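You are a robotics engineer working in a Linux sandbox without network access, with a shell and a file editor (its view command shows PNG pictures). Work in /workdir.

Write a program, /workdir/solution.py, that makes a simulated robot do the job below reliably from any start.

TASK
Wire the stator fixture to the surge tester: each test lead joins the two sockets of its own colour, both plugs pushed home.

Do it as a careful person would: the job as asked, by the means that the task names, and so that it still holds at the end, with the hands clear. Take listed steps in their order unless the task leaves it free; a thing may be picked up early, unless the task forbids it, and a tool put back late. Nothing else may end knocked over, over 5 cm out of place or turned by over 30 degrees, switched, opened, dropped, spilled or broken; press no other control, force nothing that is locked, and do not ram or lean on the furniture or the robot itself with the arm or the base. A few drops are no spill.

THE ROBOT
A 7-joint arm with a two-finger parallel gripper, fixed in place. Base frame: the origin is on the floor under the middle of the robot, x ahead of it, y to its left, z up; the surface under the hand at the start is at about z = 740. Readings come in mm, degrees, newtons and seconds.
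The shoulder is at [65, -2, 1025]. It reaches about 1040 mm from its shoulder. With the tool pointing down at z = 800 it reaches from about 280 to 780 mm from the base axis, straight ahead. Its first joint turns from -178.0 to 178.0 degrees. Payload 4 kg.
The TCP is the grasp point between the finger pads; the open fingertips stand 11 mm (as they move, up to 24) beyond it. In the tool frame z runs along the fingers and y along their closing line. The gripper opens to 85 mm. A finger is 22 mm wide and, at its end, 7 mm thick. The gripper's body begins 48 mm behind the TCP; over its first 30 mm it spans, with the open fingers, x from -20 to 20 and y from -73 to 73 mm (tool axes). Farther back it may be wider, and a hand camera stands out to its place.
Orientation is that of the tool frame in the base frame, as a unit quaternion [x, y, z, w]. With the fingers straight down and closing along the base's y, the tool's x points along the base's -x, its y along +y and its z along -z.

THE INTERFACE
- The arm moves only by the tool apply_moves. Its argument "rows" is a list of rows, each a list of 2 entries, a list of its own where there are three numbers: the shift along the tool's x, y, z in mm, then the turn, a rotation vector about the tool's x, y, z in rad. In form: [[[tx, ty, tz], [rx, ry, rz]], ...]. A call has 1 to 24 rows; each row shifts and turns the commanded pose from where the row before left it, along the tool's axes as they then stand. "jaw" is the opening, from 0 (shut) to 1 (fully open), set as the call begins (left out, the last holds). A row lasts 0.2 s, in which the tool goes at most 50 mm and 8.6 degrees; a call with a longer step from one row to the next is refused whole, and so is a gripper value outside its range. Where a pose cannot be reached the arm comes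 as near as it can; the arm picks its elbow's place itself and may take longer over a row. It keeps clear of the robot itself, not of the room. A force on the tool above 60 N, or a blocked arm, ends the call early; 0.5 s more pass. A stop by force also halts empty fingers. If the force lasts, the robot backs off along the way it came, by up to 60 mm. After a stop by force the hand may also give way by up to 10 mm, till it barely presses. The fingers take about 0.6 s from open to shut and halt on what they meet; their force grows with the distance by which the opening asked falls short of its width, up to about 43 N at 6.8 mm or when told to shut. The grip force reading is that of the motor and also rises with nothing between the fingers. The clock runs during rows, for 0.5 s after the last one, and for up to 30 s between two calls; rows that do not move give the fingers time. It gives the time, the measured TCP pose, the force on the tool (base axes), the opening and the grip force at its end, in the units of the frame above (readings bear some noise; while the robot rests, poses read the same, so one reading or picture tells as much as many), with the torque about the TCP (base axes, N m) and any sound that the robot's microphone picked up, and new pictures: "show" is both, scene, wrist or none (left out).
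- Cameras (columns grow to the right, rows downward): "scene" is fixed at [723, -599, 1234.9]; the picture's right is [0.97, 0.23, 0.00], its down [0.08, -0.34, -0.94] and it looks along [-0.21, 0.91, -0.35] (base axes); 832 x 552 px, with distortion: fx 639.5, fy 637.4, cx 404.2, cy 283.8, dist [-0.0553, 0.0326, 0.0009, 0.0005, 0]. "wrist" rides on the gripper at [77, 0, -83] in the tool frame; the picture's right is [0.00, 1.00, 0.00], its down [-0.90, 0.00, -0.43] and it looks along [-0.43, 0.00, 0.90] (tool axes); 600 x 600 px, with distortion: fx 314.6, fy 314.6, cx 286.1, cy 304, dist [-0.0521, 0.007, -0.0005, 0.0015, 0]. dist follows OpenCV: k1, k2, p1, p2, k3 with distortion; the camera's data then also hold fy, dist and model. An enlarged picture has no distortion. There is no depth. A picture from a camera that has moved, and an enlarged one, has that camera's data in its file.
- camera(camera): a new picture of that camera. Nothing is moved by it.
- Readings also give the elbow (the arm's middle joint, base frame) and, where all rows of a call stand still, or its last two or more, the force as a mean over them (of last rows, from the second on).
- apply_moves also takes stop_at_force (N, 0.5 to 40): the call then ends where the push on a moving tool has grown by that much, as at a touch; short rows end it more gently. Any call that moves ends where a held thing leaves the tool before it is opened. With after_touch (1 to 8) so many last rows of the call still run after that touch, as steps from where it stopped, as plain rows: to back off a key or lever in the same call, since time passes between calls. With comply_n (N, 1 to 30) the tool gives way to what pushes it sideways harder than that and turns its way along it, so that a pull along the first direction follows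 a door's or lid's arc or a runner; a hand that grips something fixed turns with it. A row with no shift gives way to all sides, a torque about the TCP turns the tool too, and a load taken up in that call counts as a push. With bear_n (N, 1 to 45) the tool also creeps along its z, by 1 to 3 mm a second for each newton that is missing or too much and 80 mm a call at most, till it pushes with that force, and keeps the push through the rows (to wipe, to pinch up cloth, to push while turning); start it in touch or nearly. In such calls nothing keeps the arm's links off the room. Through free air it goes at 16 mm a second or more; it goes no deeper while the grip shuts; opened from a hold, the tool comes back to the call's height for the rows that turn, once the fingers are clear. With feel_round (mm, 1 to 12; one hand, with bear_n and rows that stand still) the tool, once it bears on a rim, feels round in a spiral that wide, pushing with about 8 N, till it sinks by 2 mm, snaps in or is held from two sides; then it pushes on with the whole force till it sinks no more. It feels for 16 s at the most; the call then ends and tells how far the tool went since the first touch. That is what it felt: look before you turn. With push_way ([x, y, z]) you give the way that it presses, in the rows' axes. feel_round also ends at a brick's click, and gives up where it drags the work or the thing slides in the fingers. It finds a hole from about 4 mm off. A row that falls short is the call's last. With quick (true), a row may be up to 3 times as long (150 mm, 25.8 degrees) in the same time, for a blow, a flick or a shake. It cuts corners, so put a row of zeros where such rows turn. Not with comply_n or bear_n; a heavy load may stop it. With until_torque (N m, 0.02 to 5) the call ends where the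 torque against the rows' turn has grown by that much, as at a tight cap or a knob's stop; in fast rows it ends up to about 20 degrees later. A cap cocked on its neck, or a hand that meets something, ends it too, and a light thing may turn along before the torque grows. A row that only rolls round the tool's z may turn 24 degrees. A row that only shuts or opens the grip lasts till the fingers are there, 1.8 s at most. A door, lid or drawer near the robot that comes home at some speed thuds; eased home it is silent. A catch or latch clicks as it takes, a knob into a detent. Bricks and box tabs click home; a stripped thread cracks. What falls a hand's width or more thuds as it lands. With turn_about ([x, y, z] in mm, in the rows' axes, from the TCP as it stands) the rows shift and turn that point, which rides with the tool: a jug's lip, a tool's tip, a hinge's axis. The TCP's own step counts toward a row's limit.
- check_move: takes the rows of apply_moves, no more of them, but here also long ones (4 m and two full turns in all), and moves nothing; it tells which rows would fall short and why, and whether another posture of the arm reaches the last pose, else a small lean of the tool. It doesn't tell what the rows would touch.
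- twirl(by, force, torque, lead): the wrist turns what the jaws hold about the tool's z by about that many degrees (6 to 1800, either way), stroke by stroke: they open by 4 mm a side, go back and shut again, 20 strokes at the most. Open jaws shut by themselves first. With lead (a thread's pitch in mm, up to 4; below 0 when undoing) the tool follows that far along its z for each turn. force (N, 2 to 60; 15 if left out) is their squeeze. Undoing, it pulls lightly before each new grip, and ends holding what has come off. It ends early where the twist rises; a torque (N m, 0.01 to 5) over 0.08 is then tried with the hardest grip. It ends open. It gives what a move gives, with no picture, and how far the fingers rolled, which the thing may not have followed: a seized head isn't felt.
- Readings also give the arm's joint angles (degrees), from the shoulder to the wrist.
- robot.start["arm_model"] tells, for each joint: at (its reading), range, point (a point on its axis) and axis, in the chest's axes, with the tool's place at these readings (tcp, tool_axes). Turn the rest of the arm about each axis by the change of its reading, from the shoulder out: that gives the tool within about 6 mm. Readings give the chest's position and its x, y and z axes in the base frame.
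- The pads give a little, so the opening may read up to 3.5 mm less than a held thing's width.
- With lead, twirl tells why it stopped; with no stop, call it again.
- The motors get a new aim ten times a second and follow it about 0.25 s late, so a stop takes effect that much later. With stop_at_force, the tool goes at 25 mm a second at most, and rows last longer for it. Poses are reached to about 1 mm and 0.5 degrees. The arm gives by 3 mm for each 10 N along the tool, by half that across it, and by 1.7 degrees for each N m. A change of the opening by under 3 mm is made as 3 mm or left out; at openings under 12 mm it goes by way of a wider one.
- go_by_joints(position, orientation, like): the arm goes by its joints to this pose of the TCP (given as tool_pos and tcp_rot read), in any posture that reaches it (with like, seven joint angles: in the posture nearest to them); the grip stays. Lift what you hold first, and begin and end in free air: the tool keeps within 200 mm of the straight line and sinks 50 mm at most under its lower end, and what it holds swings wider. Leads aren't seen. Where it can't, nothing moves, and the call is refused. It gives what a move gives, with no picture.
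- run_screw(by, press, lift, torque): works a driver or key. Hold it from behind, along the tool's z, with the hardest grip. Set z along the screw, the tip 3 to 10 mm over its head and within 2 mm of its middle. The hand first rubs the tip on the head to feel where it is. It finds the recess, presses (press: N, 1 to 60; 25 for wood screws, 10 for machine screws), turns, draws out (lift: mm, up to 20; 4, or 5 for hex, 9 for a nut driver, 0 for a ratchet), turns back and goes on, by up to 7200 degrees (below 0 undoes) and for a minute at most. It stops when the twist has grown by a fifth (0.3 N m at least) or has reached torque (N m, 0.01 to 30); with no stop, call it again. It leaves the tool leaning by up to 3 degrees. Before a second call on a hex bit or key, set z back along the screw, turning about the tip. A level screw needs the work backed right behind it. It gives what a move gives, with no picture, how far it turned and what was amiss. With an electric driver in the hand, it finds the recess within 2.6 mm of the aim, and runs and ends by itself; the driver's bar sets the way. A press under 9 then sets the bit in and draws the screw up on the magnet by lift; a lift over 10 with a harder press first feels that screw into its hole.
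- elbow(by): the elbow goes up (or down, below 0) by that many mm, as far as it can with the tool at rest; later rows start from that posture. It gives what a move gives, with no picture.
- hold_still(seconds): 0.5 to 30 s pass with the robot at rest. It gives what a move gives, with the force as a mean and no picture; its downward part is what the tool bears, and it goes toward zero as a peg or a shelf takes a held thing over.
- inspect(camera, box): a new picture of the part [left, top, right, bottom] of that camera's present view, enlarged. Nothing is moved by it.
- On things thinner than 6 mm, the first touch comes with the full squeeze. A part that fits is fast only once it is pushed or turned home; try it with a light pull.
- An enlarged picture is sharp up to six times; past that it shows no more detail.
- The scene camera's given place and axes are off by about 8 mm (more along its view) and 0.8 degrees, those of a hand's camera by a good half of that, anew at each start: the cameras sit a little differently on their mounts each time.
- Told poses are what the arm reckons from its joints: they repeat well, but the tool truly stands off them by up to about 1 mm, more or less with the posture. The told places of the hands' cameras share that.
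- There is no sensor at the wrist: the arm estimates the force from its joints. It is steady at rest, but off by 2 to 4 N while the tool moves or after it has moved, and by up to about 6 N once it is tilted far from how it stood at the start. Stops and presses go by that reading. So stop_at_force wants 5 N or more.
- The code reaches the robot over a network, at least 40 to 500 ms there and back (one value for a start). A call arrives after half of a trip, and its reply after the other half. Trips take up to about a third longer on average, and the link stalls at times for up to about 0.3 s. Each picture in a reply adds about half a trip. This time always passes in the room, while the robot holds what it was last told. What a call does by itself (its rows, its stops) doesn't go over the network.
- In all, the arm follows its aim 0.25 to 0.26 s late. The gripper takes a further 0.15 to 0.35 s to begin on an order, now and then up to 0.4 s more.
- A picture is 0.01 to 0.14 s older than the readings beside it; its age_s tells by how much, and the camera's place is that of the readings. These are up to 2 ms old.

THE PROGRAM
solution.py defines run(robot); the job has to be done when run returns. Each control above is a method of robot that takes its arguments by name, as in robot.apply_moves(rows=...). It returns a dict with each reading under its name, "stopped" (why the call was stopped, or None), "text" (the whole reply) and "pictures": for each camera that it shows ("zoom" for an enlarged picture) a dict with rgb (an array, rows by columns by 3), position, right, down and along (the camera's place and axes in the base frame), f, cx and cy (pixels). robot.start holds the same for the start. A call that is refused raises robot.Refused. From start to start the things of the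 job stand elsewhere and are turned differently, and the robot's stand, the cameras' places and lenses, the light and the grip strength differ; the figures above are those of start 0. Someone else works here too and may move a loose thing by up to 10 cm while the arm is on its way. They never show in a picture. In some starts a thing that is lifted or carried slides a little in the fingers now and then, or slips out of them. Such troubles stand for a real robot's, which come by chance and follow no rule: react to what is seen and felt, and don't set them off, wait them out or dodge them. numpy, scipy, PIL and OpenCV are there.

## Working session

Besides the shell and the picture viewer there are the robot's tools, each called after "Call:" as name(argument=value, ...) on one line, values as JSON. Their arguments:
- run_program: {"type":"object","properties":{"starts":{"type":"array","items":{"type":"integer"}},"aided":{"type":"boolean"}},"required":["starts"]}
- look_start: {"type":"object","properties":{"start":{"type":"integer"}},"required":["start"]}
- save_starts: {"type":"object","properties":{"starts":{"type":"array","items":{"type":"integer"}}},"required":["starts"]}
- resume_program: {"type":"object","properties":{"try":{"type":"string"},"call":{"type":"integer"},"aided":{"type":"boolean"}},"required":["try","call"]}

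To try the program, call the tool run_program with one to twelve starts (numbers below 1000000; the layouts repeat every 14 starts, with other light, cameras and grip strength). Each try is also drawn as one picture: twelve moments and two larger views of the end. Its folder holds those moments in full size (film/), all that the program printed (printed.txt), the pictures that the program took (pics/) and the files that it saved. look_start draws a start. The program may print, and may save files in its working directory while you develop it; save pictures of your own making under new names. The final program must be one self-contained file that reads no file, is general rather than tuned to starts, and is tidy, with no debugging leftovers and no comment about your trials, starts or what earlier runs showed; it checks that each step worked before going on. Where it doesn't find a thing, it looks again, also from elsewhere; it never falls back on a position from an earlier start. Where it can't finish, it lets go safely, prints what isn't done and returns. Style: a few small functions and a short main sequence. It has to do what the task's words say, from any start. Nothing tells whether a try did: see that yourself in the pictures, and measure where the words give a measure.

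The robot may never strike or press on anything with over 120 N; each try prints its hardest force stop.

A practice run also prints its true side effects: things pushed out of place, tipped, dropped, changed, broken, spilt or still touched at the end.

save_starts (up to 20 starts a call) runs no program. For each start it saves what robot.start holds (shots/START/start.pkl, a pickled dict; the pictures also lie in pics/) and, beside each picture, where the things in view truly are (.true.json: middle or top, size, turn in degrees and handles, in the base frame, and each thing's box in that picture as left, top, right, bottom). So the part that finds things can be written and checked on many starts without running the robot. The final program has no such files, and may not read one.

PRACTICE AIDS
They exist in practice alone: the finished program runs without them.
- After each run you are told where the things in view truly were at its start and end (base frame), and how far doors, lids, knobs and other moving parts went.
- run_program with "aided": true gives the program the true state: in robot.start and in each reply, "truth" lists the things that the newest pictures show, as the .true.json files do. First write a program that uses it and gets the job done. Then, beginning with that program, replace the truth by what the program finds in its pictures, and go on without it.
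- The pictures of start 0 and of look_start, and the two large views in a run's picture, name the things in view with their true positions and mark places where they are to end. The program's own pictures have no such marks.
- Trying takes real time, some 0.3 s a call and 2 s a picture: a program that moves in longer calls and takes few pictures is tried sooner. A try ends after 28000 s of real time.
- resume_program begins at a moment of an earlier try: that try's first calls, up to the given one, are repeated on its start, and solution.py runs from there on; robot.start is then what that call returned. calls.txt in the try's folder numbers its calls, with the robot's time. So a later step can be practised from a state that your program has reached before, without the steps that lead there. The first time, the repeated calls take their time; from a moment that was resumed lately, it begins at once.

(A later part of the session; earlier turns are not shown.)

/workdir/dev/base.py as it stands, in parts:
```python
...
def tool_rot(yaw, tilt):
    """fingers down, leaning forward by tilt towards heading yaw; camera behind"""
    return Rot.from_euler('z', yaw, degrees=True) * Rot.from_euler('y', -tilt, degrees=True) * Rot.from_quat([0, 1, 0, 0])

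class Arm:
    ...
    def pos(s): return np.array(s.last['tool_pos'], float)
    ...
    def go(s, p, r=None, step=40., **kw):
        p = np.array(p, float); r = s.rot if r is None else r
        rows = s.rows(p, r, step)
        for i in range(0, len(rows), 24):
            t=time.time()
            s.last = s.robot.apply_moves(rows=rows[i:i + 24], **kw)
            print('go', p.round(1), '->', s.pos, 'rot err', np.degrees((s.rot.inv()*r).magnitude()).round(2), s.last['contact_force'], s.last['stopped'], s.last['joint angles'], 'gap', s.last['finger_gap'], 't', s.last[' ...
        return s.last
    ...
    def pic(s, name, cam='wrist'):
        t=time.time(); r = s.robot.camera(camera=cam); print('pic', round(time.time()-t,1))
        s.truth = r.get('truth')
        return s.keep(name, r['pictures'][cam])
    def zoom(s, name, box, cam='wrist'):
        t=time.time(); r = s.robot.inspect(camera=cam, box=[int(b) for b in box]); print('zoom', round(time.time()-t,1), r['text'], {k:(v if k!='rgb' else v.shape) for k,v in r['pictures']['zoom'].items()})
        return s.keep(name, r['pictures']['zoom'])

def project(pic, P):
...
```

Call:
run_program(starts=[7], aided=true)

```text
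start 7: the program ran to its end; ended at 18 s after 15 calls; force stops 0; side effects: none; picture: runs/003_start7/film.png
truly, at the start (base frame, mm): blue test lead middle [286.0, 517.0, 743.0]; blue test plug middle [329.0, 627.0, 746.0], turned -36.0 degrees; blue test plug middle [377.0, 592.0, 746.0], turned -36.0 degrees; green test lead middle [282.0, 386.0, 743.0]; green test plug middle [339.0, 490.0, 746.0], turned -44.0 degrees; green test plug middle [383.0, 448.0, 746.0], turned -44.0 degrees; red test lead middle [422.0, 218.0, 743.0]; red test plug middle [470.0, 325.0, 746.0], turned -39.0 degrees; red test plug middle [517.0, 288.0, 746.0], turned -39.0 degrees; black test lead middle [521.0, 41.0, 743.0]; black test plug middle [595.0, 133.0, 746.0], turned -53.0 degrees; black test plug middle [631.0, 85.0, 746.0], turned -53.0 degrees; yellow test lead middle [646.0, -12.0, 743.0]; yellow test plug middle [730.0, 71.0, 746.0], turned -60.0 degrees; yellow test plug middle [760.0, 19.0, 746.0], turned -60.0 degrees
truly, at the end (base frame, mm): blue test lead middle [286.0, 517.0, 743.0]; blue test plug middle [329.0, 627.0, 746.0], turned -36.0 degrees; blue test plug middle [377.0, 592.0, 746.0], turned -36.0 degrees; green test lead middle [282.0, 386.0, 743.0]; green test plug middle [339.0, 490.0, 746.0], turned -44.0 degrees; green test plug middle [383.0, 448.0, 746.0], turned -44.0 degrees; red test lead middle [422.0, 218.0, 743.0]; red test plug middle [470.0, 325.0, 746.0], turned -39.0 degrees; red test plug middle [517.0, 288.0, 746.0], turned -39.0 degrees; black test lead middle [521.0, 41.0, 743.0]; black test plug middle [595.0, 133.0, 746.0], turned -53.0 degrees; black test plug middle [631.0, 85.0, 746.0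], turned -53.0 degrees; yellow test lead middle [646.0, -12.0, 743.0]; yellow test plug middle [730.0, 71.0, 746.0], turned -60.0 degrees; yellow test plug middle [760.0, 19.0, 746.0], turned -60.0 degrees; surge tester middle [564.0, 447.0, 815.0], turned -45.0 degrees
: 830.6, 'cx': 593.1, 'cy': 353.9, 'age_s': 0.047, 'rgb': (550, 832, 3)}
go [ 453. -137. 1000.] -> [ 453.4 -136.3 1000. ] rot err 0.77 [0.0, -0.1, -1.0] None [27.6, 62.0, 114.6, 96.9, -58.2, 107.8, -175.0] gap 16.8 t 5.2 2.0
zoom 2.0 1.42 times; it has an f, cx and cy of its own {'position': array([ 595.7, -572.5, 1217.4]), 'right': array([0.9944, 0.1056, 0.    ]), 'down': array([ 0.0381, -0.359 , -0.9326]), 'along': array([-0.0985,  0.9273, -0.361 ]), 'f': 830.7, 'cx': 590.1, 'cy': 355.4, 'age_s': 0.038, 'rgb': (550, 832, 3)}
go [ 400.  300. 1000.] -> [ 401.   300.7 1000.9] rot err 0.32 [-0.3, -0.6, -1.0] None [86.7, 53.2, 99.1, 88.8, -52.9, 98.2, -127.4] gap 84.8 t 9.7 2.5
pic 1.5
go [430. 370. 900.] -> [430.9 369.3 900.1] rot err 0.23 [0.5, 0.4, -0.9] None [94.6, 60.6, 94.8, 113.2, -84.2, 72.5, -111.9] gap 85.2 t 11.8 0.9
pic 1.8
zoom 1.2 1.95 times; it has an f, cx and cy of its own {'position': array([356.1, 294.4, 943.1]), 'right': array([-7.097e-01,  7.046e-01,  5.000e-04]), 'down': array([0.4486, 0.4513, 0.7714]), 'along': array([ 0.5433,  0.5476, -0.6364]), 'f': 614.1, 'cx': 272.5, 'cy': 307.8, 'age_s': 0.04, 'rgb': (600, 600, 3)}
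go [500. 300. 830.] -> [499.7 300.2 829.9] rot err 0.23 [0.2, 0.4, -0.6] None [77.5, 65.7, 85.3, 115.0, -95.2, 72.9, -93.8] gap 84.8 t 14.4 1.1
pic 1.4
zoom 1.1 2.97 times; it has an f, cx and cy of its own {'position': array([425.2, 225.1, 873.6]), 'right': array([-0.7095,  0.7047,  0.0009]), 'down': array([0.4491, 0.4511, 0.7712]), 'along': array([ 0.5431,  0.5476, -0.6365]), 'f': 933.5, 'cx': 258.3, 'cy': 311.9, 'age_s': 0.044, 'rgb': (600, 600, 3)}
go [470. 325. 850.] -> [470.4 324.8 850.7] rot err 0.45 [0.0, 0.7, -2.1] None [76.9, 67.7, 86.8, 88.3, -67.6, 87.5, -119.1] gap 85.2 t 16.9 1.3
pic 1.8
zoom 1.1 5.98 times; it has an f, cx and cy of its own {'position': array([420.8, 264.9, 933.5]), 'right': array([-0.7735,  0.6337,  0.0022]), 'down': array([0.5723, 0.6971, 0.4319]), 'along': array([ 0.2721,  0.3354, -0.9019]), 'f': 1881.5, 'cx': 306.7, 'cy': 401.9, 'age_s': 0.042, 'rgb': (600, 600, 3)}
time_s: 16.9
tool_pos: [470.4, 324.8, 850.7]
tcp_rot: [-0.427, 0.904, 0.0, 0.001]
contact_force: [0.0, 0.7, -2.1]
ft_torque: [-0.13, 0.04, -0.16]
finger_gap: 85.2
grip_force: 0.0
joint angles: [76.9, 67.7, 86.8, 88.3, -67.6, 87.5, -119.1]
elbow: [159.9, 379.1, 1179.1]
joints allow a turn about the tool's z of: [60.0, -360.0]
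chest position: [-0.0, 0.1, 1024.8]
chest axes: [[1.0, 0.0, 0.0], [0.0, 1.0, 0.0], [0.0, 0.0, 1.0]]
```

```bash
cd /workdir/runs/003_start7 && ls . pics film && head -c 3000 printed.txt | tail -c 1200; cat calls.txt; python3 -c "
import cv2,numpy as np
cv2.imwrite('/workdir/v/a.png',np.hstack([cv2.imread('hand14.png'),cv2.imread('hand-76.png')]))
cv2.imwrite('/workdir/v/b.png',np.vstack([np.hstack([cv2.imread(n+'.png') for n in r]) for r in (('top','front','front2'),('plugz','frontz','front2z'))]))
"
```

```text
.:
calls.txt
film
film.png
front.pkl
front.png
front2.pkl
front2.png
front2z.pkl
front2z.png
frontz.pkl
frontz.png
hand-76.pkl
hand-76.png
hand14.pkl
hand14.png
pics
plug.pkl
plug.png
plugz.pkl
plugz.png
printed.txt
solution.py
top.pkl
top.png

film:
00_0s.png
01_0s.png
02_5s.png
03_5s.png
04_5s.png
05_12s.png
06_12s.png
07_17s.png
08_17s.png
09_17s.png
10_18s.png
11_18s.png

pics:
000_scene.json
000_scene.png
000_wrist.json
000_wrist.png
002_zoom.json
002_zoom.png
005_zoom.json
005_zoom.png
007_wrist.json
007_wrist.png
010_wrist.json
010_wrist.png
011_zoom.json
011_zoom.png
013_wrist.json
013_wrist.png
014_zoom.json
014_zoom.png
017_wrist.json
017_wrist.png
018_zoom.json
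018_zoom.png
], 'size': [13.0, 13.0, 54.0], 'yaw': -53.0, 'tilt': 90, 'foot_top_z': [740.0, 753.0]}, {'name': 'yellow test lead', 'centre': [646.0, -12.0, 743.0], 'corners': [[738.0, 6.0, 746.0], [708.0, 58.0, 746.0], [576.0, -27.0, 742.0], [593.0, -65.0, 742.0]], 'top_z': 746.0}, {'name': 'yellow test plug', 'centre': [730.0, 71.0, 746.0], 'size': [13.0, 13.0, 54.0], 'yaw': -60.0, 'tilt': 90, 'foot_top_z': [740.0, 753.0]}, {'name': 'yellow test plug', 'centre': [760.0, 19.0, 746.0], 'size': [13.0, 13.0, 54.0], 'yaw': -60.0, 'tilt': 90, 'foot_top_z': [740.0, 753.0]}]
go [ 453. -137. 1000.] -> [ 452.7 -137.6  999.7] rot err 0.36 [-1.1, -1.9, 0.4] None [2.9, 18.3, 30.0, 95.3, -9.5, 69.1, -136.8] gap 85.2 t 1.1 0.8
zoom 2.3 1.42 times; it has an f, cx and cy of its own {'position': array([ 595.7, -572.5, 1217.4]), 'right': array([0.9944, 0.1056, 0.    ]), 'down': array([ 0.0381, -0.359 , -0.9326]), 'along': array([-0.0985,  0.9273, -0.361 ]), 'f': 830.6, 'cx': 593.1, 'cy': 353.9, 'age_s': 0.047, 'rgb': (550, 832, 3)}
go [ 453. -137. 1000.] -> [ 453.4 -136.3 1000. ] rot err 0.77 [0.0, -0.1, -1.0] None [27.6, 62.0, 114.6, 96.9, -58.2, 107.8, -175.0] gap 16.8 t 5.2 2.0
zoom 2.0 1.42 times; it has an 1 1.1 s apply_moves
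2 1.4 s inspect
3 5.2 s apply_moves
4 5.5 s inspect
5 9.7 s apply_moves
6 10.0 s camera
7 11.8 s apply_moves
8 12.1 s camera
9 12.6 s inspect
10 14.4 s apply_moves
11 14.7 s camera
12 15.2 s inspect
13 16.9 s apply_moves
14 17.2 s camera
15 17.7 s inspect
```

View /workdir/v/a.png

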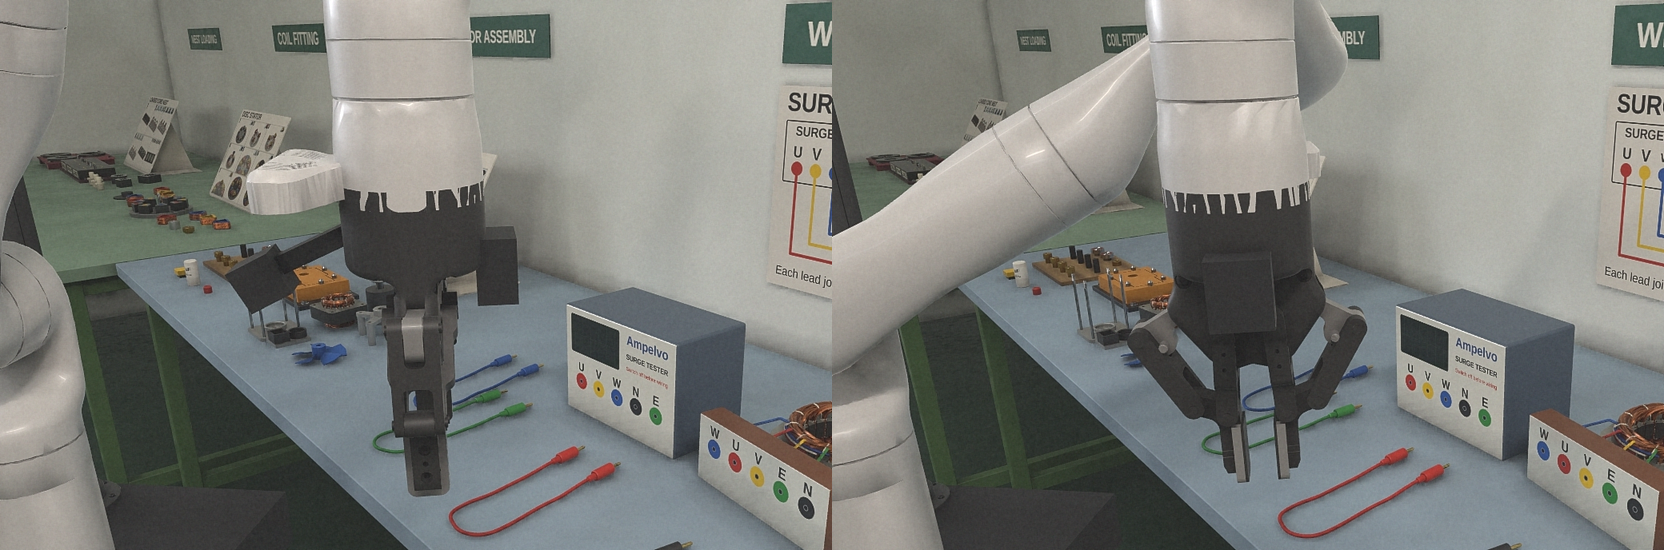

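View /workdir/v/b.png

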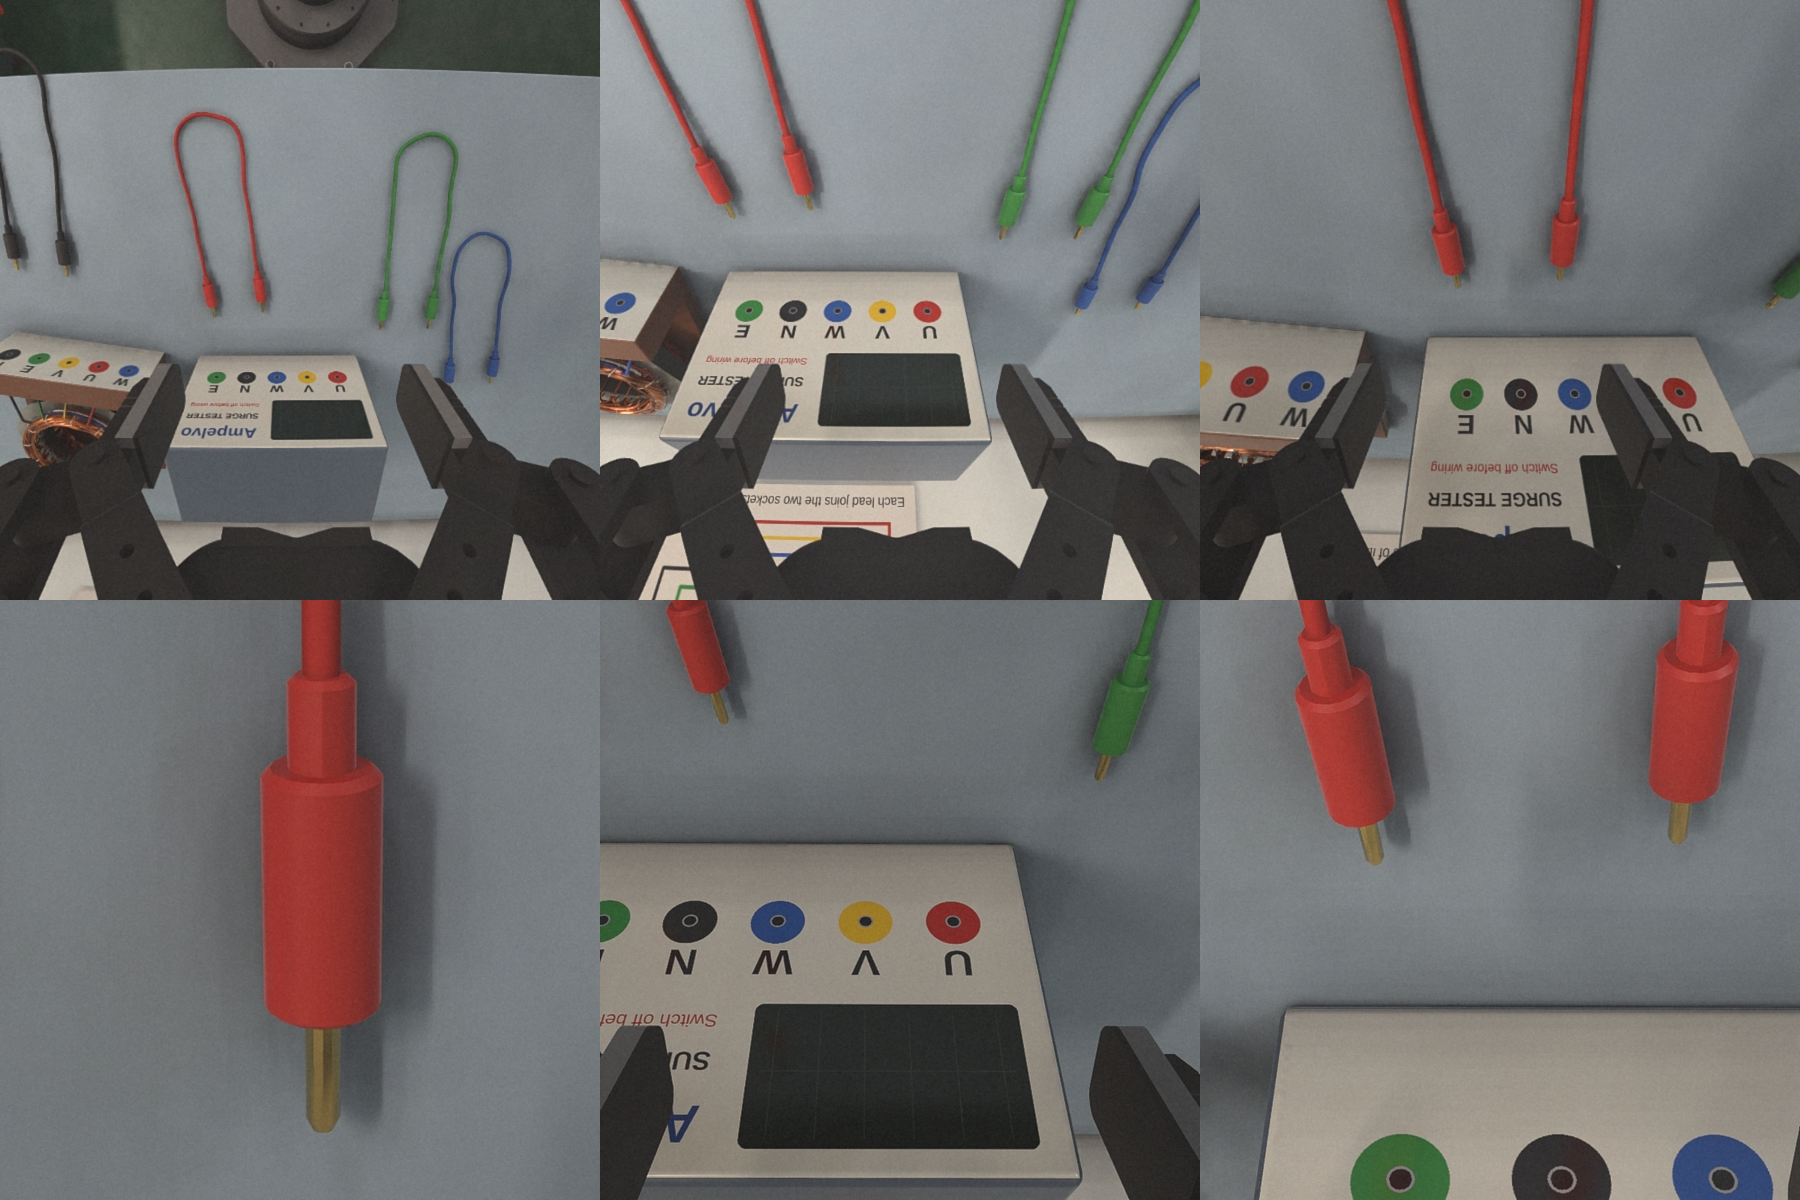

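```bash
cd /workdir && cat > dev/m1.py <<'EOF'
import sys; sys.path.insert(0,'dev')
from base import *
def ray(pic,uv):
    K=np.array([[pic['f'],0,pic['cx']],[0,pic.get('fy',pic['f']),pic['cy']],[0,0,1]])
    n=cv2.undistortPoints(np.array(uv,float).reshape(-1,1,2),K,np.array(pic.get('dist',np.zeros(5)),float)).reshape(-1,2)
    return n[:,:1]*pic['right']+n[:,1:]*pic['down']+pic['along']
def hit(pic,uv,p,n):
    d=ray(pic,uv); t=((np.array(p)-pic['position'])@n)/(d@n); return pic['position']+d*t[:,None]
L=lambda n:pickle.load(open(f'runs/003_start7/{n}.pkl','rb'))
n=np.array([1,1,0])/2**.5; u=np.array([1,-1,0])/2**.5; c=np.array([564,447,740])-60*n
for name,uv in (('front',[(149,310),(193,310),(237,310),(282,310),(327,311),(131,271),(357,272),(60,437),(391,441)]),('frontz',[(90,320),(178,321),(265,321),(353,322),(326,322),(381,322)]),('front2',[(266,394),(320,394),(374,394),(479,392)])):
    P=hit(L(name),uv,c,n)-c; print(name,np.c_[P@u,P[:,2]].round(1).tolist())
p=L('plugz')
P=hit(p,[(322,72),(322,165),(322,425),(322,532),(262,190),(383,190),(305,450),(340,450),(288,100),(357,100),(302,30),(342,30)],[0,0,746.5],np.array([0,0,1.]))
h=np.array([np.cos(np.radians(51)),np.sin(np.radians(51)),0]);s=np.array([-h[1],h[0],0])
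print(np.c_[(P-[470,325,0])@h,(P-[470,325,0])@s].round(1))
p=L('hand14'); R=Rot.from_quat(p['tcp_rot'])
for nm,uv,y in (('box',[(479,239),(516,239),(518,304),(479,305)],-17),('cam',[(228,275),(262,255),(294,290),(251,311)],-20),('white',[(248,178),(250,214),(335,210)],-40),('tip',[(408,495),(446,495)],-50),('body',[(343,260),(483,220),(333,110),(481,110)],0)):
    P=hit(p,uv,p['tool_pos']+R.apply([0,y,0]),R.apply([0,1,0])); print(nm,R.inv().apply(P-p['tool_pos']).round(0).tolist())
p=L('hand-76'); R=Rot.from_quat(p['tcp_rot'])
for nm,uv,x in (('box',[(372,260),(442,260),(444,333),(376,333)],-57),('fing',[(405,482),(418,482),(447,479),(468,467),(390,422),(358,405),(300,330),(535,325),(495,415)],-11)):
    P=hit(p,uv,p['tool_pos']+R.apply([x,0,0]),R.apply([1,0,0])); print(nm,R.inv().apply(P-p['tool_pos']).round(0).tolist())
EOF
python3 dev/m1.py
python3 -c "
import pickle
for i in (0,3,9):
    print(pickle.load(open(f'shots/{i}/start.pkl','rb'))['arm_model'])"
```

```text
front [[69.5, 48.8], [34.0, 48.6], [-1.1, 48.5], [-36.7, 48.4], [-72.3, 49.3], [98.4, 4.5], [-102.4, 5.6], [98.5, 148.1], [-102.7, 148.4]]
frontz [[33.9, 48.9], [-1.7, 49.3], [-36.8, 49.2], [-72.4, 49.7], [-61.5, 49.7], [-83.7, 49.6]]
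front2 [[71.2, 48.8], [35.9, 48.8], [0.5, 49.0], [-70.3, 48.5]]
[[-25.3   2.1]
 [-15.4   2.1]
 [ 14.7   2. ]
 [ 28.3   2. ]
 [-12.7  -4.2]
 [-12.6   8.4]
 [ 17.8   0.1]
 [ 17.9   4. ]
 [-22.4  -1.4]
 [-22.3   5.7]
 [-29.6   0.1]
 [-29.6   4.1]]
box [[-33.0, -17.0, -115.0], [-52.0, -17.0, -115.0], [-52.0, -17.0, -78.0], [-31.0, -17.0, -78.0]]
cam [[96.0, -20.0, -100.0], [78.0, -20.0, -110.0], [65.0, -20.0, -91.0], [88.0, -20.0, -80.0]]
white [[75.0, -40.0, -153.0], [76.0, -40.0, -136.0], [36.0, -40.0, -137.0]]
tip [[12.0, -50.0, 19.0], [-8.0, -50.0, 20.0]]
body [[41.0, -0.0, -101.0], [-35.0, 0.0, -122.0], [39.0, -0.0, -180.0], [-37.0, -0.0, -180.0]]
box [[-57.0, -17.0, -116.0], [-57.0, 16.0, -114.0], [-57.0, 15.0, -76.0], [-57.0, -19.0, -78.0]]
fing [[-11.0, -17.0, 32.0], [-11.0, -10.0, 33.0], [-11.0, 8.0, 32.0], [-11.0, 20.0, 25.0], [-11.0, -22.0, -8.0], [-11.0, -39.0, -20.0], [-11.0, -65.0, -67.0], [-11.0, 64.0, -62.0], [-11.0, 38.0, -8.0]]
{'at': [63.05, 16.12, 0.43, 80.24, -0.13, 83.63, 117.41], 'range': [[-175.0, 175.0], [-126.0, 126.0], [-175.0, 175.0], [2.0, 145.0], [-175.0, 175.0], [-117.0, 117.0], [-175.0, 175.0]], 'point': [[60.0, 0.0, -128.4], [64.8, -2.4, 0.0], [97.0, 46.7, 202.1], [117.8, 101.8, 404.2], [207.4, 288.6, 381.1], [255.7, 382.2, 369.4], [255.5, 382.3, 201.9]], 'axis': [[0.0, 0.0, 1.0], [-0.8914, 0.4533, 0.0], [-0.1259, -0.2475, -0.9607], [-0.8881, 0.4597, -0.0021], [-0.4571, -0.8825, 0.1108], [-0.8879, 0.46, 0.0001], [0.0001, -0.0002, 1.0]], 'slides': [False, False, False, False, False, False, False], 'tcp': [255.5, 382.3, 59.9], 'tool_axes': [[-1.0, -0.0005, 0.0001], [-0.0005, 1.0, 0.0002], [-0.0001, 0.0002, -1.0]]}
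{'at': [13.1, 7.94, 35.95, 86.37, -4.65, 87.22, -157.21], 'range': [[-175.0, 175.0], [-126.0, 126.0], [-175.0, 175.0], [2.0, 145.0], [-175.0, 175.0], [-117.0, 117.0], [-175.0, 175.0]], 'point': [[60.0, 0.0, -128.4], [61.2, -5.2, 0.0], [91.0, -4.9, 208.4], [121.7, 7.6, 416.2], [316.0, -67.3, 405.5], [413.6, -108.1, 400.3], [413.6, -108.0, 232.9]], 'axis': [[0.0, 0.0, 1.0], [-0.2266, 0.974, 0.0], [-0.1345, -0.0313, -0.9904], [0.3828, 0.9203, -0.0811], [-0.9207, 0.3873, 0.0488], [0.3878, 0.9218, -0.0002], [0.0003, 0.0001, 1.0]], 'slides': [False, False, False, False, False, False, False], 'tcp': [413.6, -108.0, 90.8], 'tool_axes': [[-1.0, 0.0004, 0.0003], [0.0004, 1.0, -0.0001], [-0.0003, -0.0001, -1.0]]}
{'at': [-23.35, 17.34, 21.53, 76.03, -6.32, 87.76, -135.72], 'range': [[-175.0, 175.0], [-126.0, 126.0], [-175.0, 175.0], [2.0, 145.0], [-175.0, 175.0], [-117.0, 117.0], [-175.0, 175.0]], 'point': [[60.0, 0.0, -128.4], [57.9, -4.9, 0.0], [112.9, -35.6, 200.8], [174.9, -55.9, 400.9], [328.5, -196.7, 392.2], [404.5, -270.4, 388.1], [404.7, -270.2, 220.6]], 'axis': [[0.0, 0.0, 1.0], [0.3964, 0.9181, 0.0], [-0.2737, 0.1182, -0.9545], [0.6903, 0.7152, -0.1094], [-0.716, 0.697, 0.0387], [0.6975, 0.7166, 0.0006], [-0.0007, -0.0003, 1.0]], 'slides': [False, False, False, False, False, False, False], 'tcp': [404.8, -270.2, 78.6], 'tool_axes': [[-1.0, -0.0008, -0.0007], [-0.0008, 1.0, 0.0003], [0.0007, 0.0003, -1.0]]}
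```

```bash
cd /workdir && cat >> dev/base.py <<'EOF'

from scipy.optimize import least_squares
class Kin:
    def __init__(s, start):
        m = start['arm_model']; o = np.array(start['chest position']); A = np.array(start['chest axes'])
        s.q0 = np.array(m['at']); s.lim = np.array(m['range']); s.pt = np.array(m['point']) @ A + o; s.ax = np.array(m['axis']) @ A
        s.tcp = np.array(m['tcp']) @ A + o; s.R0 = (np.array(m['tool_axes']) @ A).T
    def fk(s, q):
        R = np.eye(3); t = np.zeros(3); pts = []
        Rs = Rot.from_rotvec(s.ax * np.radians(q - s.q0)[:, None]).as_matrix()
        for Ri, p in zip(Rs, s.pt):
            pts.append(R @ p + t); t = t + R @ (p - Ri @ p); R = R @ Ri
        return R @ s.tcp + t, R @ s.R0, np.array(pts)
    def ik(s, p, r, like, w=None):
        Rt = r.as_matrix(); w = np.array([0, 0, 1, 0, 0, 0, 0.]) if w is None else w
        def res(q):
            a, R, _ = s.fk(q)
            return np.r_[a - p, 300 * Rot.from_matrix(R @ Rt.T).as_rotvec(), 0.02 * w * (q - like)]
        o = least_squares(res, np.clip(like, s.lim[:, 0] + 1, s.lim[:, 1] - 1), bounds=s.lim.T, max_nfev=60)
        return o.x, np.linalg.norm(o.fun[:6])
EOF
cat > dev/m2.py <<'EOF'
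import sys; sys.path.insert(0,'dev')
from base import *
np.set_printoptions(suppress=True,linewidth=200)
k=Kin(pickle.load(open('shots/9/start.pkl','rb')))
for j3 in (-60,60):
  for r in (430,520,700,850):
    for h in (-150,-100,-50,0,50,100,150):
        like=np.array([j3*.6,40,j3,100,np.sign(j3)*130,-75,h])
        q,e=k.ik(np.array([r,0,765.]),tool_rot(h,25),like)
        print(j3,r,h,q.round(),round(e,1),k.fk(q)[2][3].round())
EOF
python3 dev/m2.py
```

```text
-60 430 -150 [  -1.   49.  -13.   98. -159.  -60. -175.] 0.0 [ 377.  -10. 1302.]
-60 430 -100 [  -8.   51.  -39.  112. -120.  -62. -171.] 0.1 [ 380.  -51. 1293.]
-60 430 -50 [ -15.   51.  -49.  133.  -86.  -59. -158.] 0.0 [ 371.  -93. 1293.]
-60 430 0 [ -40.   58.  -60.  144.  -57.  -54. -116.] 0.0 [ 324. -233. 1255.]
-60 430 50 [-59.  58. -60. 133. -86. -24. -22.] 0.0 [ 233. -309. 1251.]
-60 430 100 [ -55.   62.  -60.  112. -139.  -44.   77.] 0.0 [ 266. -308. 1225.]
-60 430 150 [ -41.   66.  -60.   97. -139.  -69.  118.] 0.0 [ 345. -256. 1199.]
-60 520 -150 [  -5.   58.  -22.   77. -153.  -74. -175.] 0.0 [ 415.  -36. 1248.]
-60 520 -100 [  -8.   57.  -39.   95. -121.  -69. -159.] 0.0 [ 405.  -55. 1260.]
-60 520 -50 [  -0.   44.  -22.  117. -100.  -38. -137.] 0.1 [ 351.   -8. 1328.]
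-60 520 0 [-40.  59. -60. 128. -67. -48. -98.] 0.0 [ 330. -234. 1247.]
-60 520 50 [ -53.   61.  -60.  117. -107.  -28.   -1.] 0.0 [ 276. -296. 1232.]
-60 520 100 [ -47.   67.  -60.   94. -143.  -53.   81.] 0.0 [ 316. -288. 1194.]
-60 520 150 [ -33.   72.  -60.   76. -139.  -80.  124.] 0.0 [ 388. -225. 1162.]
-60 700 -150 [   5.   87.    6.    2. -175. -111. -152.] 15.5 [ 479.   32. 1045.]
-60 700 -100 [  -5.   78.  -58.   46. -104.  -94. -135.] 0.0 [ 469.  -44. 1114.]
-60 700 -50 [ -10.   62.  -40.   80. -106.  -59. -108.] 0.0 [ 423.  -73. 1224.]
-60 700 0 [-32.  68. -60.  92. -89. -47. -63.] 0.0 [ 385. -210. 1190.]
-60 700 50 [ -38.   71.  -60.   79. -128.  -43.   26.] 0.0 [ 367. -250. 1167.]
-60 700 100 [ -27.   79.  -60.   46. -145.  -78.   93.] 0.0 [ 422. -197. 1110.]
-60 700 150 [  -3.   89. -164.    2.  -28. -113.  150.] 15.2 [ 479.  -43. 1032.]
-60 850 -150 [   5.   86.    7.    2. -175.  -98. -152.] 121.6 [ 479.   28. 1053.]
-60 850 -100 [   9.   87.   19.    2. -175.  -90. -107.] 61.4 [ 476.   63. 1043.]
-60 850 -50 [ -1.  83. -60.  27. -95. -76. -76.] 0.0 [ 477.  -19. 1079.]
-60 850 0 [ -18.   78.  -60.   52. -106.  -53.  -32.] 0.0 [ 446. -138. 1120.]
-60 850 50 [ -18.   83.  -60.   27. -139.  -66.   49.] 0.0 [ 455. -135. 1079.]
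-60 850 100 [  -7.   89. -175.    2.  -29.  -91.  104.] 61.1 [ 475.  -71. 1031.]
-60 850 150 [  -5.   87.  -17.    2. -175.  -97.  152.] 121.6 [ 478.  -40. 1052.]
60 430 -150 [  42.   63.   60.  100.  142.  -69. -119.] 0.0 [ 346.  245. 1212.]
60 430 -100 [ 56.  58.  60. 115. 143. -43. -79.] 0.0 [ 270.  294. 1240.]
60 430 -50 [ 60.  53.  60. 135.  88. -21.  22.] 0.0 [ 239.  290. 1272.]
60 430 0 [  2.  37.   4. 145.   5. -27. 175.] 2.6 [ 313.    6. 1361.]
60 430 50 [-45.  44. -35. 133. 175.   1.  75.] 0.0 [ 263. -209. 1329.]
60 430 100 [ 10.  49.  42. 114. 120. -63. 172.] 0.0 [ 379.   48. 1295.]
60 430 150 [  1.  48.  13.  99. 159. -60. 175.] 0.0 [ 375.   -2. 1304.]
60 520 -150 [  35.   69.   60.   79.  141.  -80. -124.] 0.0 [ 389.  217. 1172.]
60 520 -100 [ 48.  64.  60.  97. 145. -53. -82.] 0.0 [ 318.  278. 1207.]
60 520 -50 [ 54.  57.  60. 119. 111. -26.  -1.] 0.0 [ 279.  281. 1249.]
60 520 0 [ 40.  54.  60. 131.  69. -45. 100.] 0.0 [ 329.  216. 1266.]
60 520 50 [ 14.  48.  43. 119.  94. -53. 140.] 0.0 [ 370.   71. 1301.]
60 520 100 [  9.  55.  41.  97. 121. -70. 159.] 0.0 [ 403.   50. 1263.]
60 520 150 [  5.  57.  22.  78. 153. -74. 175.] 0.0 [ 414.   25. 1252.]
60 700 -150 [   7.   88.  116.    2.   76. -114. -152.] 15.2 [ 479.   38. 1037.]
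60 700 -100 [ 29.  77.  60.  48. 146. -78. -93.] 0.0 [ 423.  192. 1117.]
60 700 -50 [ 39.  68.  60.  82. 131. -43. -27.] 0.0 [ 368.  242. 1178.]
60 700 0 [ 33.  64.  60.  95.  91. -47.  63.] 0.0 [ 385.  200. 1203.]
60 700 50 [ 11.  60.  40.  81. 107. -58. 107.] 0.0 [ 421.   60. 1233.]
60 700 100 [  7.  77.  60.  48. 103. -96. 135.] 0.0 [ 468.   42. 1117.]
60 700 150 [  -3.   88.  116.    2.   53. -114.  152.] 15.1 [ 479.  -36. 1037.]
60 850 -150 [   7.   87.  137.    2.   55. -100. -152.] 121.2 [ 479.   33. 1042.]
60 850 -100 [  11.   88.  133.    2.   71.  -93. -107.] 61.1 [ 476.   67. 1034.]
60 850 -50 [ 19.  81.  60.  30. 139. -66. -49.] 0.0 [ 455.  131. 1085.]
60 850 0 [ 20.  75.  60.  54. 107. -54.  32.] 0.0 [ 446.  133. 1127.]
60 850 50 [  3.  81.  60.  30.  96. -77.  77.] 0.0 [ 476.   16. 1085.]
60 850 100 [ -7.  88. 133.   2.  23. -92. 105.] 61.1 [ 476.  -66. 1034.]
60 850 150 [  -2.   87.  137.    2.   31. -100.  150.] 121.2 [ 479.  -33. 1042.]
```

```bash
cd /workdir && cat dev/base.py > solution.py; cat >> solution.py <<'EOF'

def hv(a): return np.array([np.cos(np.radians(a)), np.sin(np.radians(a)), 0])
def show(a):
    r=a.robot.camera(camera='wrist')
    for t in r['truth']:
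        if 'red' in t['name']: print('   ',t)
def run(robot):
    a = Arm(robot); k = Kin(robot.start)
    P=np.array([470,325,746.5]); h=51; R=tool_rot(h,25)
    g=P+hv(h)*(12-24); g[2]=767.4
    q,e=k.ik(g+[0,0,100],R,np.array([80,50,60,110,-90,60,-110.]))
    print(q.round(),e)
    a.last=robot.go_by_joints(position=(g+[0,0,100]).tolist(),orientation=R.as_quat().tolist(),like=q.tolist()); print(a.last['text'])
    a.go(g+[0,0,30],R,jaw=30/85)
    a.pic('pre')
    a.go(g+[0,0,5],R)
    a.go(g+[0,0,-5],R,step=2,stop_at_force=6); print(a.last['text'])
    a.go(np.r_[g[:2],a.pos[2]+1.5],R)
    a.zoom('down',[180,220,400,440])
    a.go(a.pos,R,jaw=0); print(a.last['text'])
    a.zoom('shut',[180,220,400,440])
    a.go(a.pos+[0,0,60],R)
    a.pic('up')
    a.zoom('upz',[180,220,400,440]); show(a)
    n=hv(45); u=hv(-45); S=np.array([564,447,740])-60*n-72*u+[0,0,46]
    R=tool_rot(45,25)
    T=S-24*n+[0,0,20.9]
    a.go(T-60*n+[0,0,20],R)
    a.pic('s60'); a.zoom('s60z',[180,220,400,440])
    a.go(T-25*n,R)
    a.pic('s25'); a.zoom('s25z',[180,220,400,440]); show(a)
    sc = robot.start['pictures']['scene']
    uu,v = project(sc, S)[0]
    a.zoom('side',[uu-80,v-55,uu+60,v+38],'scene')
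EOF
```

```text
(no output)
```

Call:
run_program(starts=[7], aided=true)

```text
start 7: the program ran to its end; ended at 21 s after 21 calls; force stops 0; side effects: test lead red tester plug is still touched; picture: runs/004_start7/film.png
truly, at the start (base frame, mm): blue test lead middle [286.0, 517.0, 743.0]; blue test plug middle [329.0, 627.0, 746.0], turned -36.0 degrees; blue test plug middle [377.0, 592.0, 746.0], turned -36.0 degrees; green test lead middle [282.0, 386.0, 743.0]; green test plug middle [339.0, 490.0, 746.0], turned -44.0 degrees; green test plug middle [383.0, 448.0, 746.0], turned -44.0 degrees; red test lead middle [422.0, 218.0, 743.0]; red test plug middle [470.0, 325.0, 746.0], turned -39.0 degrees; red test plug middle [517.0, 288.0, 746.0], turned -39.0 degrees; black test lead middle [521.0, 41.0, 743.0]; black test plug middle [595.0, 133.0, 746.0], turned -53.0 degrees; black test plug middle [631.0, 85.0, 746.0], turned -53.0 degrees; yellow test lead middle [646.0, -12.0, 743.0]; yellow test plug middle [730.0, 71.0, 746.0], turned -60.0 degrees; yellow test plug middle [760.0, 19.0, 746.0], turned -60.0 degrees
truly, at the end (base frame, mm): blue test lead middle [286.0, 517.0, 743.0]; blue test plug middle [329.0, 627.0, 746.0], turned -36.0 degrees; blue test plug middle [377.0, 592.0, 746.0], turned -36.0 degrees; green test lead middle [282.0, 386.0, 743.0]; green test plug middle [339.0, 490.0, 746.0], turned -44.0 degrees; green test plug middle [383.0, 448.0, 746.0], turned -44.0 degrees; red test lead middle [388.0, 309.0, 754.0]; red test plug middle [445.0, 430.0, 786.0], turned -45.0 degrees; red test plug middle [521.0, 286.0, 747.0], turned -79.0 degrees; black test lead middle [521.0, 41.0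, 743.0]; black test plug middle [595.0, 133.0, 746.0], turned -53.0 degrees; black test plug middle [631.0, 85.0, 746.0], turned -53.0 degrees; yellow test lead middle [646.0, -12.0, 743.0]; yellow test plug middle [730.0, 71.0, 746.0], turned -60.0 degrees; yellow test plug middle [760.0, 19.0, 746.0], turned -60.0 degrees; surge tester middle [564.0, 447.0, 815.0], turned -45.0 degrees
oom 1.5 2.68 times; it has an f, cx and cy of its own {'position': array([396.8, 232.8, 871.1]), 'right': array([-0.7779,  0.6285,  0.0022]), 'down': array([0.4036, 0.4968, 0.7682]), 'along': array([ 0.4817,  0.5985, -0.6402]), 'f': 843.9, 'cx': 289.8, 'cy': 228.0, 'age_s': 0.043, 'rgb': (600, 600, 3)}
    {'name': 'red test lead', 'centre': [421.0, 222.0, 761.0], 'corners': [[394.0, 159.0, 742.0], [502.0, 267.0, 746.0], [455.0, 306.0, 807.0], [360.0, 196.0, 756.0]], 'top_z': 807.0}
    {'name': 'red test plug', 'centre': [471.0, 325.0, 807.0], 'size': [13.0, 13.0, 54.0], 'yaw': -39.0, 'tilt': 90, 'foot_top_z': [800.0, 813.0]}
    {'name': 'red test plug', 'centre': [518.0, 287.0, 746.0], 'size': [13.0, 13.0, 54.0], 'yaw': -39.0, 'tilt': 90, 'foot_top_z': [739.0, 754.0]}
go [411.3 396.1 826.9] -> [411.7 396.  826.5] rot err 0.65 [-0.4, 0.3, -2.0] None [84.4, 42.8, 51.7, 116.2, -82.6, 30.1, -110.9] gap 12.8 t 16.9 2.5
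pic 1.7
zoom 1.1 2.68 times; it has an f, cx and cy of its own {'position': array([336.5, 321.5, 869.1]), 'right': array([-7.039e-01,  7.103e-01, -5.000e-04]), 'down': array([0.4479, 0.4446, 0.7757]), 'along': array([ 0.5512,  0.5458, -0.6311]), 'f': 843.9, 'cx': 289.8, 'cy': 228.0, 'age_s': 0.042, 'rgb': (600, 600, 3)}
go [436.  420.8 806.9] -> [435.8 421.  806.6] rot err 0.4 [0.0, 0.4, -0.4] None [80.9, 47.8, 49.6, 109.8, -82.1, 32.3, -113.1] gap 12.8 t 18.9 1.9
pic 1.8
zoom 1.5 2.68 times; it has an f, cx and cy of its own {'position': array([361.7, 345.9, 849.7]), 'right': array([-0.7104,  0.7038,  0.0047]), 'down': array([0.45  , 0.4491, 0.7719]), 'along': array([ 0.5412,  0.5505, -0.6357]), 'f': 843.9, 'cx': 289.8, 'cy': 228.0, 'age_s': 0.047, 'rgb': (600, 600, 3)}
    {'name': 'red test lead', 'centre': [388.0, 309.0, 754.0], 'corners': [[497.0, 281.0, 747.0], [427.0, 413.0, 786.0], [324.0, 310.0, 748.0], [344.0, 257.0, 742.0]], 'top_z': 786.0}
    {'name': 'red test plug', 'centre': [445.0, 430.0, 786.0], 'size': [13.0, 13.0, 54.0], 'yaw': -45.0, 'tilt': 90, 'foot_top_z': [779.0, 793.0]}
    {'name': 'red test plug', 'centre': [521.0, 286.0, 747.0], 'size': [13.0, 13.0, 54.0], 'yaw': -79.0, 'tilt': 90, 'foot_top_z': [739.0, 754.0]}
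zoom 1.9 5.89 times; it has an f, cx and cy of its own {'position': array([ 595.7, -572.5, 1217.4]), 'right': array([0.9944, 0.1056, 0.    ]), 'down': array([ 0.0381, -0.359 , -0.9326]), 'along': array([-0.0985,  0.9273, -0.361 ]), 'f': 3448.4, 'cx': 529.3, 'cy': 241.3, 'age_s': 0.053, 'rgb': (550, 832, 3)}
```

```bash
cd /workdir && cat > dev/mont.py <<'EOF'
import sys,cv2,numpy as np
# mont.py out cols size files...
out,cols,size=sys.argv[1],int(sys.argv[2]),int(sys.argv[3])
ims=[]
for f in sys.argv[4:]:
    im=cv2.imread(f); s=size/max(im.shape[:2]); im=cv2.resize(im,None,fx=s,fy=s,interpolation=cv2.INTER_AREA)
    ims.append((im,f))
H=max(i.shape[0] for i,_ in ims); t=[]
for im,f in ims:
    c=np.zeros((H,size,3),np.uint8); c[:im.shape[0],:im.shape[1]]=im[:,:size]
    cv2.putText(c,'/'.join(f.split('/')[-2:])[-40:],(3,14),0,.45,(0,255,255),1); t.append(c)
while len(t)%cols: t.append(t[0]*0)
cv2.imwrite(out,np.vstack([np.hstack(t[i:i+cols]) for i in range(0,len(t),cols)]))
EOF
sed -i "s/; print('zoom', round.*$//; s/; print('pic', round.*$//" dev/base.py
cd runs/004_start7; grep -v "^zoom\|^pic" printed.txt | head -70 | cut -c1-220; python3 ../../dev/mont.py ../../v/a.png 3 600 pre.png down.png shut.png up.png upz.png s60.png s25.png s25z.png side.png
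```

```text
[ 74.  39.  60. 117. -77.  44. -95.] 2.18779689210752e-13
time_s: 4.3
tool_pos: [461.8, 315.5, 866.9]
tcp_rot: [-0.42, 0.881, 0.096, 0.195]
contact_force: [1.0, 0.1, -0.7]
ft_torque: [0.14, 0.16, 0.13]
finger_gap: 85.2
grip_force: 0.0
joint angles: [72.0, 37.2, 56.5, 116.7, -76.0, 41.2, -95.8]
elbow: [148.0, 244.1, 1357.0]
chest position: [-0.0, 0.1, 1024.8]
chest axes: [[1.0, 0.0, 0.0], [0.0, 1.0, 0.0], [0.0, 0.0, 1.0]]
go [462.4 315.7 797.4] -> [463.7 315.1 798.3] rot err 0.44 [-1.3, 0.6, 0.7] None [67.5, 45.7, 50.2, 119.1, -92.8, 39.5, -80.8] gap 30.0 t 6.0 1.1
go [462.4 315.7 772.4] -> [462.3 316.1 771.9] rot err 0.48 [0.6, -0.4, 0.4] None [66.2, 49.2, 48.0, 120.1, -100.6, 40.0, -74.7] gap 30.0 t 7.5 0.8
go [462.4 315.7 762.4] -> [462.1 316.  766. ] rot err 0.27 [-0.6, 0.7, 1.6] stopped in row 5: the force on the tool changed by as much as was asked; the commanded pose now lies on the row's line, as far along as the tool
time_s: 9.5
tool_pos: [462.1, 316.0, 766.0]
tcp_rot: [-0.421, 0.88, 0.095, 0.196]
contact_force: [-0.6, 0.7, 1.6]
ft_torque: [-0.16, 0.05, 0.15]
finger_gap: 30.0
grip_force: 0.1
joint angles: [65.7, 50.0, 47.5, 120.1, -102.0, 40.4, -73.0]
elbow: [200.1, 294.0, 1291.7]
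joints allow a turn about the tool's z of: [190.0, -260.0]
chest position: [-0.0, 0.1, 1024.8]
chest axes: [[1.0, 0.0, 0.0], [0.0, 1.0, 0.0], [0.0, 0.0, 1.0]]
stopped in row 5: the force on the tool changed by as much as was asked; the commanded pose now lies on the row's line, as far along as the tool got
go [462.4 315.7 767.5] -> [462.2 315.3 767. ] rot err 0.37 [-0.1, 0.1, -0.3] None [66.1, 49.8, 47.6, 120.0, -101.1, 39.8, -73.9] gap 30.0 t 10.5 0.8
go [462.2 315.3 767. ] -> [462.1 315.2 766.9] rot err 0.27 [0.3, 1.3, 0.0] None [65.7, 49.8, 47.5, 120.2, -101.7, 40.4, -73.1] gap 12.8 t 12.5 1.6
time_s: 12.5
tool_pos: [462.1, 315.2, 766.9]
tcp_rot: [-0.421, 0.88, 0.095, 0.196]
contact_force: [0.3, 1.3, 0.0]
ft_torque: [-0.2, 0.13, 0.04]
finger_gap: 12.8
grip_force: 30.4
joint angles: [65.7, 49.8, 47.5, 120.2, -101.7, 40.4, -73.1]
elbow: [199.9, 293.0, 1293.0]
joints allow a turn about the tool's z of: [190.0, -260.0]
chest position: [-0.0, 0.1, 1024.8]
chest axes: [[1.0, 0.0, 0.0], [0.0, 1.0, 0.0], [0.0, 0.0, 1.0]]
go [462.1 315.2 826.9] -> [462.5 315.7 827.8] rot err 0.31 [0.3, 0.6, -1.1] None [68.5, 41.3, 51.3, 118.1, -84.6, 38.8, -87.8] gap 12.8 t 14.1 2.0
    {'name': 'red test lead', 'centre': [421.0, 222.0, 761.0], 'corners': [[394.0, 159.0, 742.0], [502.0, 267.0, 746.0], [455.0, 306.0, 807.0], [360.0, 196.0, 756.0]], 'top_z': 807.0}
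    {'name': 'red test plug', 'centre': [471.0, 325.0, 807.0], 'size': [13.0, 13.0, 54.0], 'yaw': -39.0, 'tilt': 90, 'foot_top_z': [800.0, 813.0]}
    {'name': 'red test plug', 'centre': [518.0, 287.0, 746.0], 'size': [13.0, 13.0, 54.0], 'yaw': -39.0, 'tilt': 90, 'foot_top_z': [739.0, 754.0]}
go [411.3 396.1 826.9] -> [411.7 396.  826.5] rot err 0.65 [-0.4, 0.3, -2.0] None [84.4, 42.8, 51.7, 116.2, -82.6, 30.1, -110.9] gap 12.8 t 16.9 2.5
go [436.  420.8 806.9] -> [435.8 421.  806.6] rot err 0.4 [0.0, 0.4, -0.4] None [80.9, 47.8, 49.6, 109.8, -82.1, 32.3, -113.1] gap 12.8 t 18.9 1.9
    {'name': 'red test lead', 'centre': [388.0, 309.0, 754.0], 'corners': [[497.0, 281.0, 747.0], [427.0, 413.0, 786.0], [324.0, 310.0, 748.0], [344.0, 257.0, 742.0]], 'top_z': 786.0}
    {'name': 'red test plug', 'centre': [445.0, 430.0, 786.0], 'size': [13.0, 13.0, 54.0], 'yaw': -45.0, 'tilt': 90, 'foot_top_z': [779.0, 793.0]}
    {'name': 'red test plug', 'centre': [521.0, 286.0, 747.0], 'size': [13.0, 13.0, 54.0], 'yaw': -79.0, 'tilt': 90, 'foot_top_z': [739.0, 754.0]}
```

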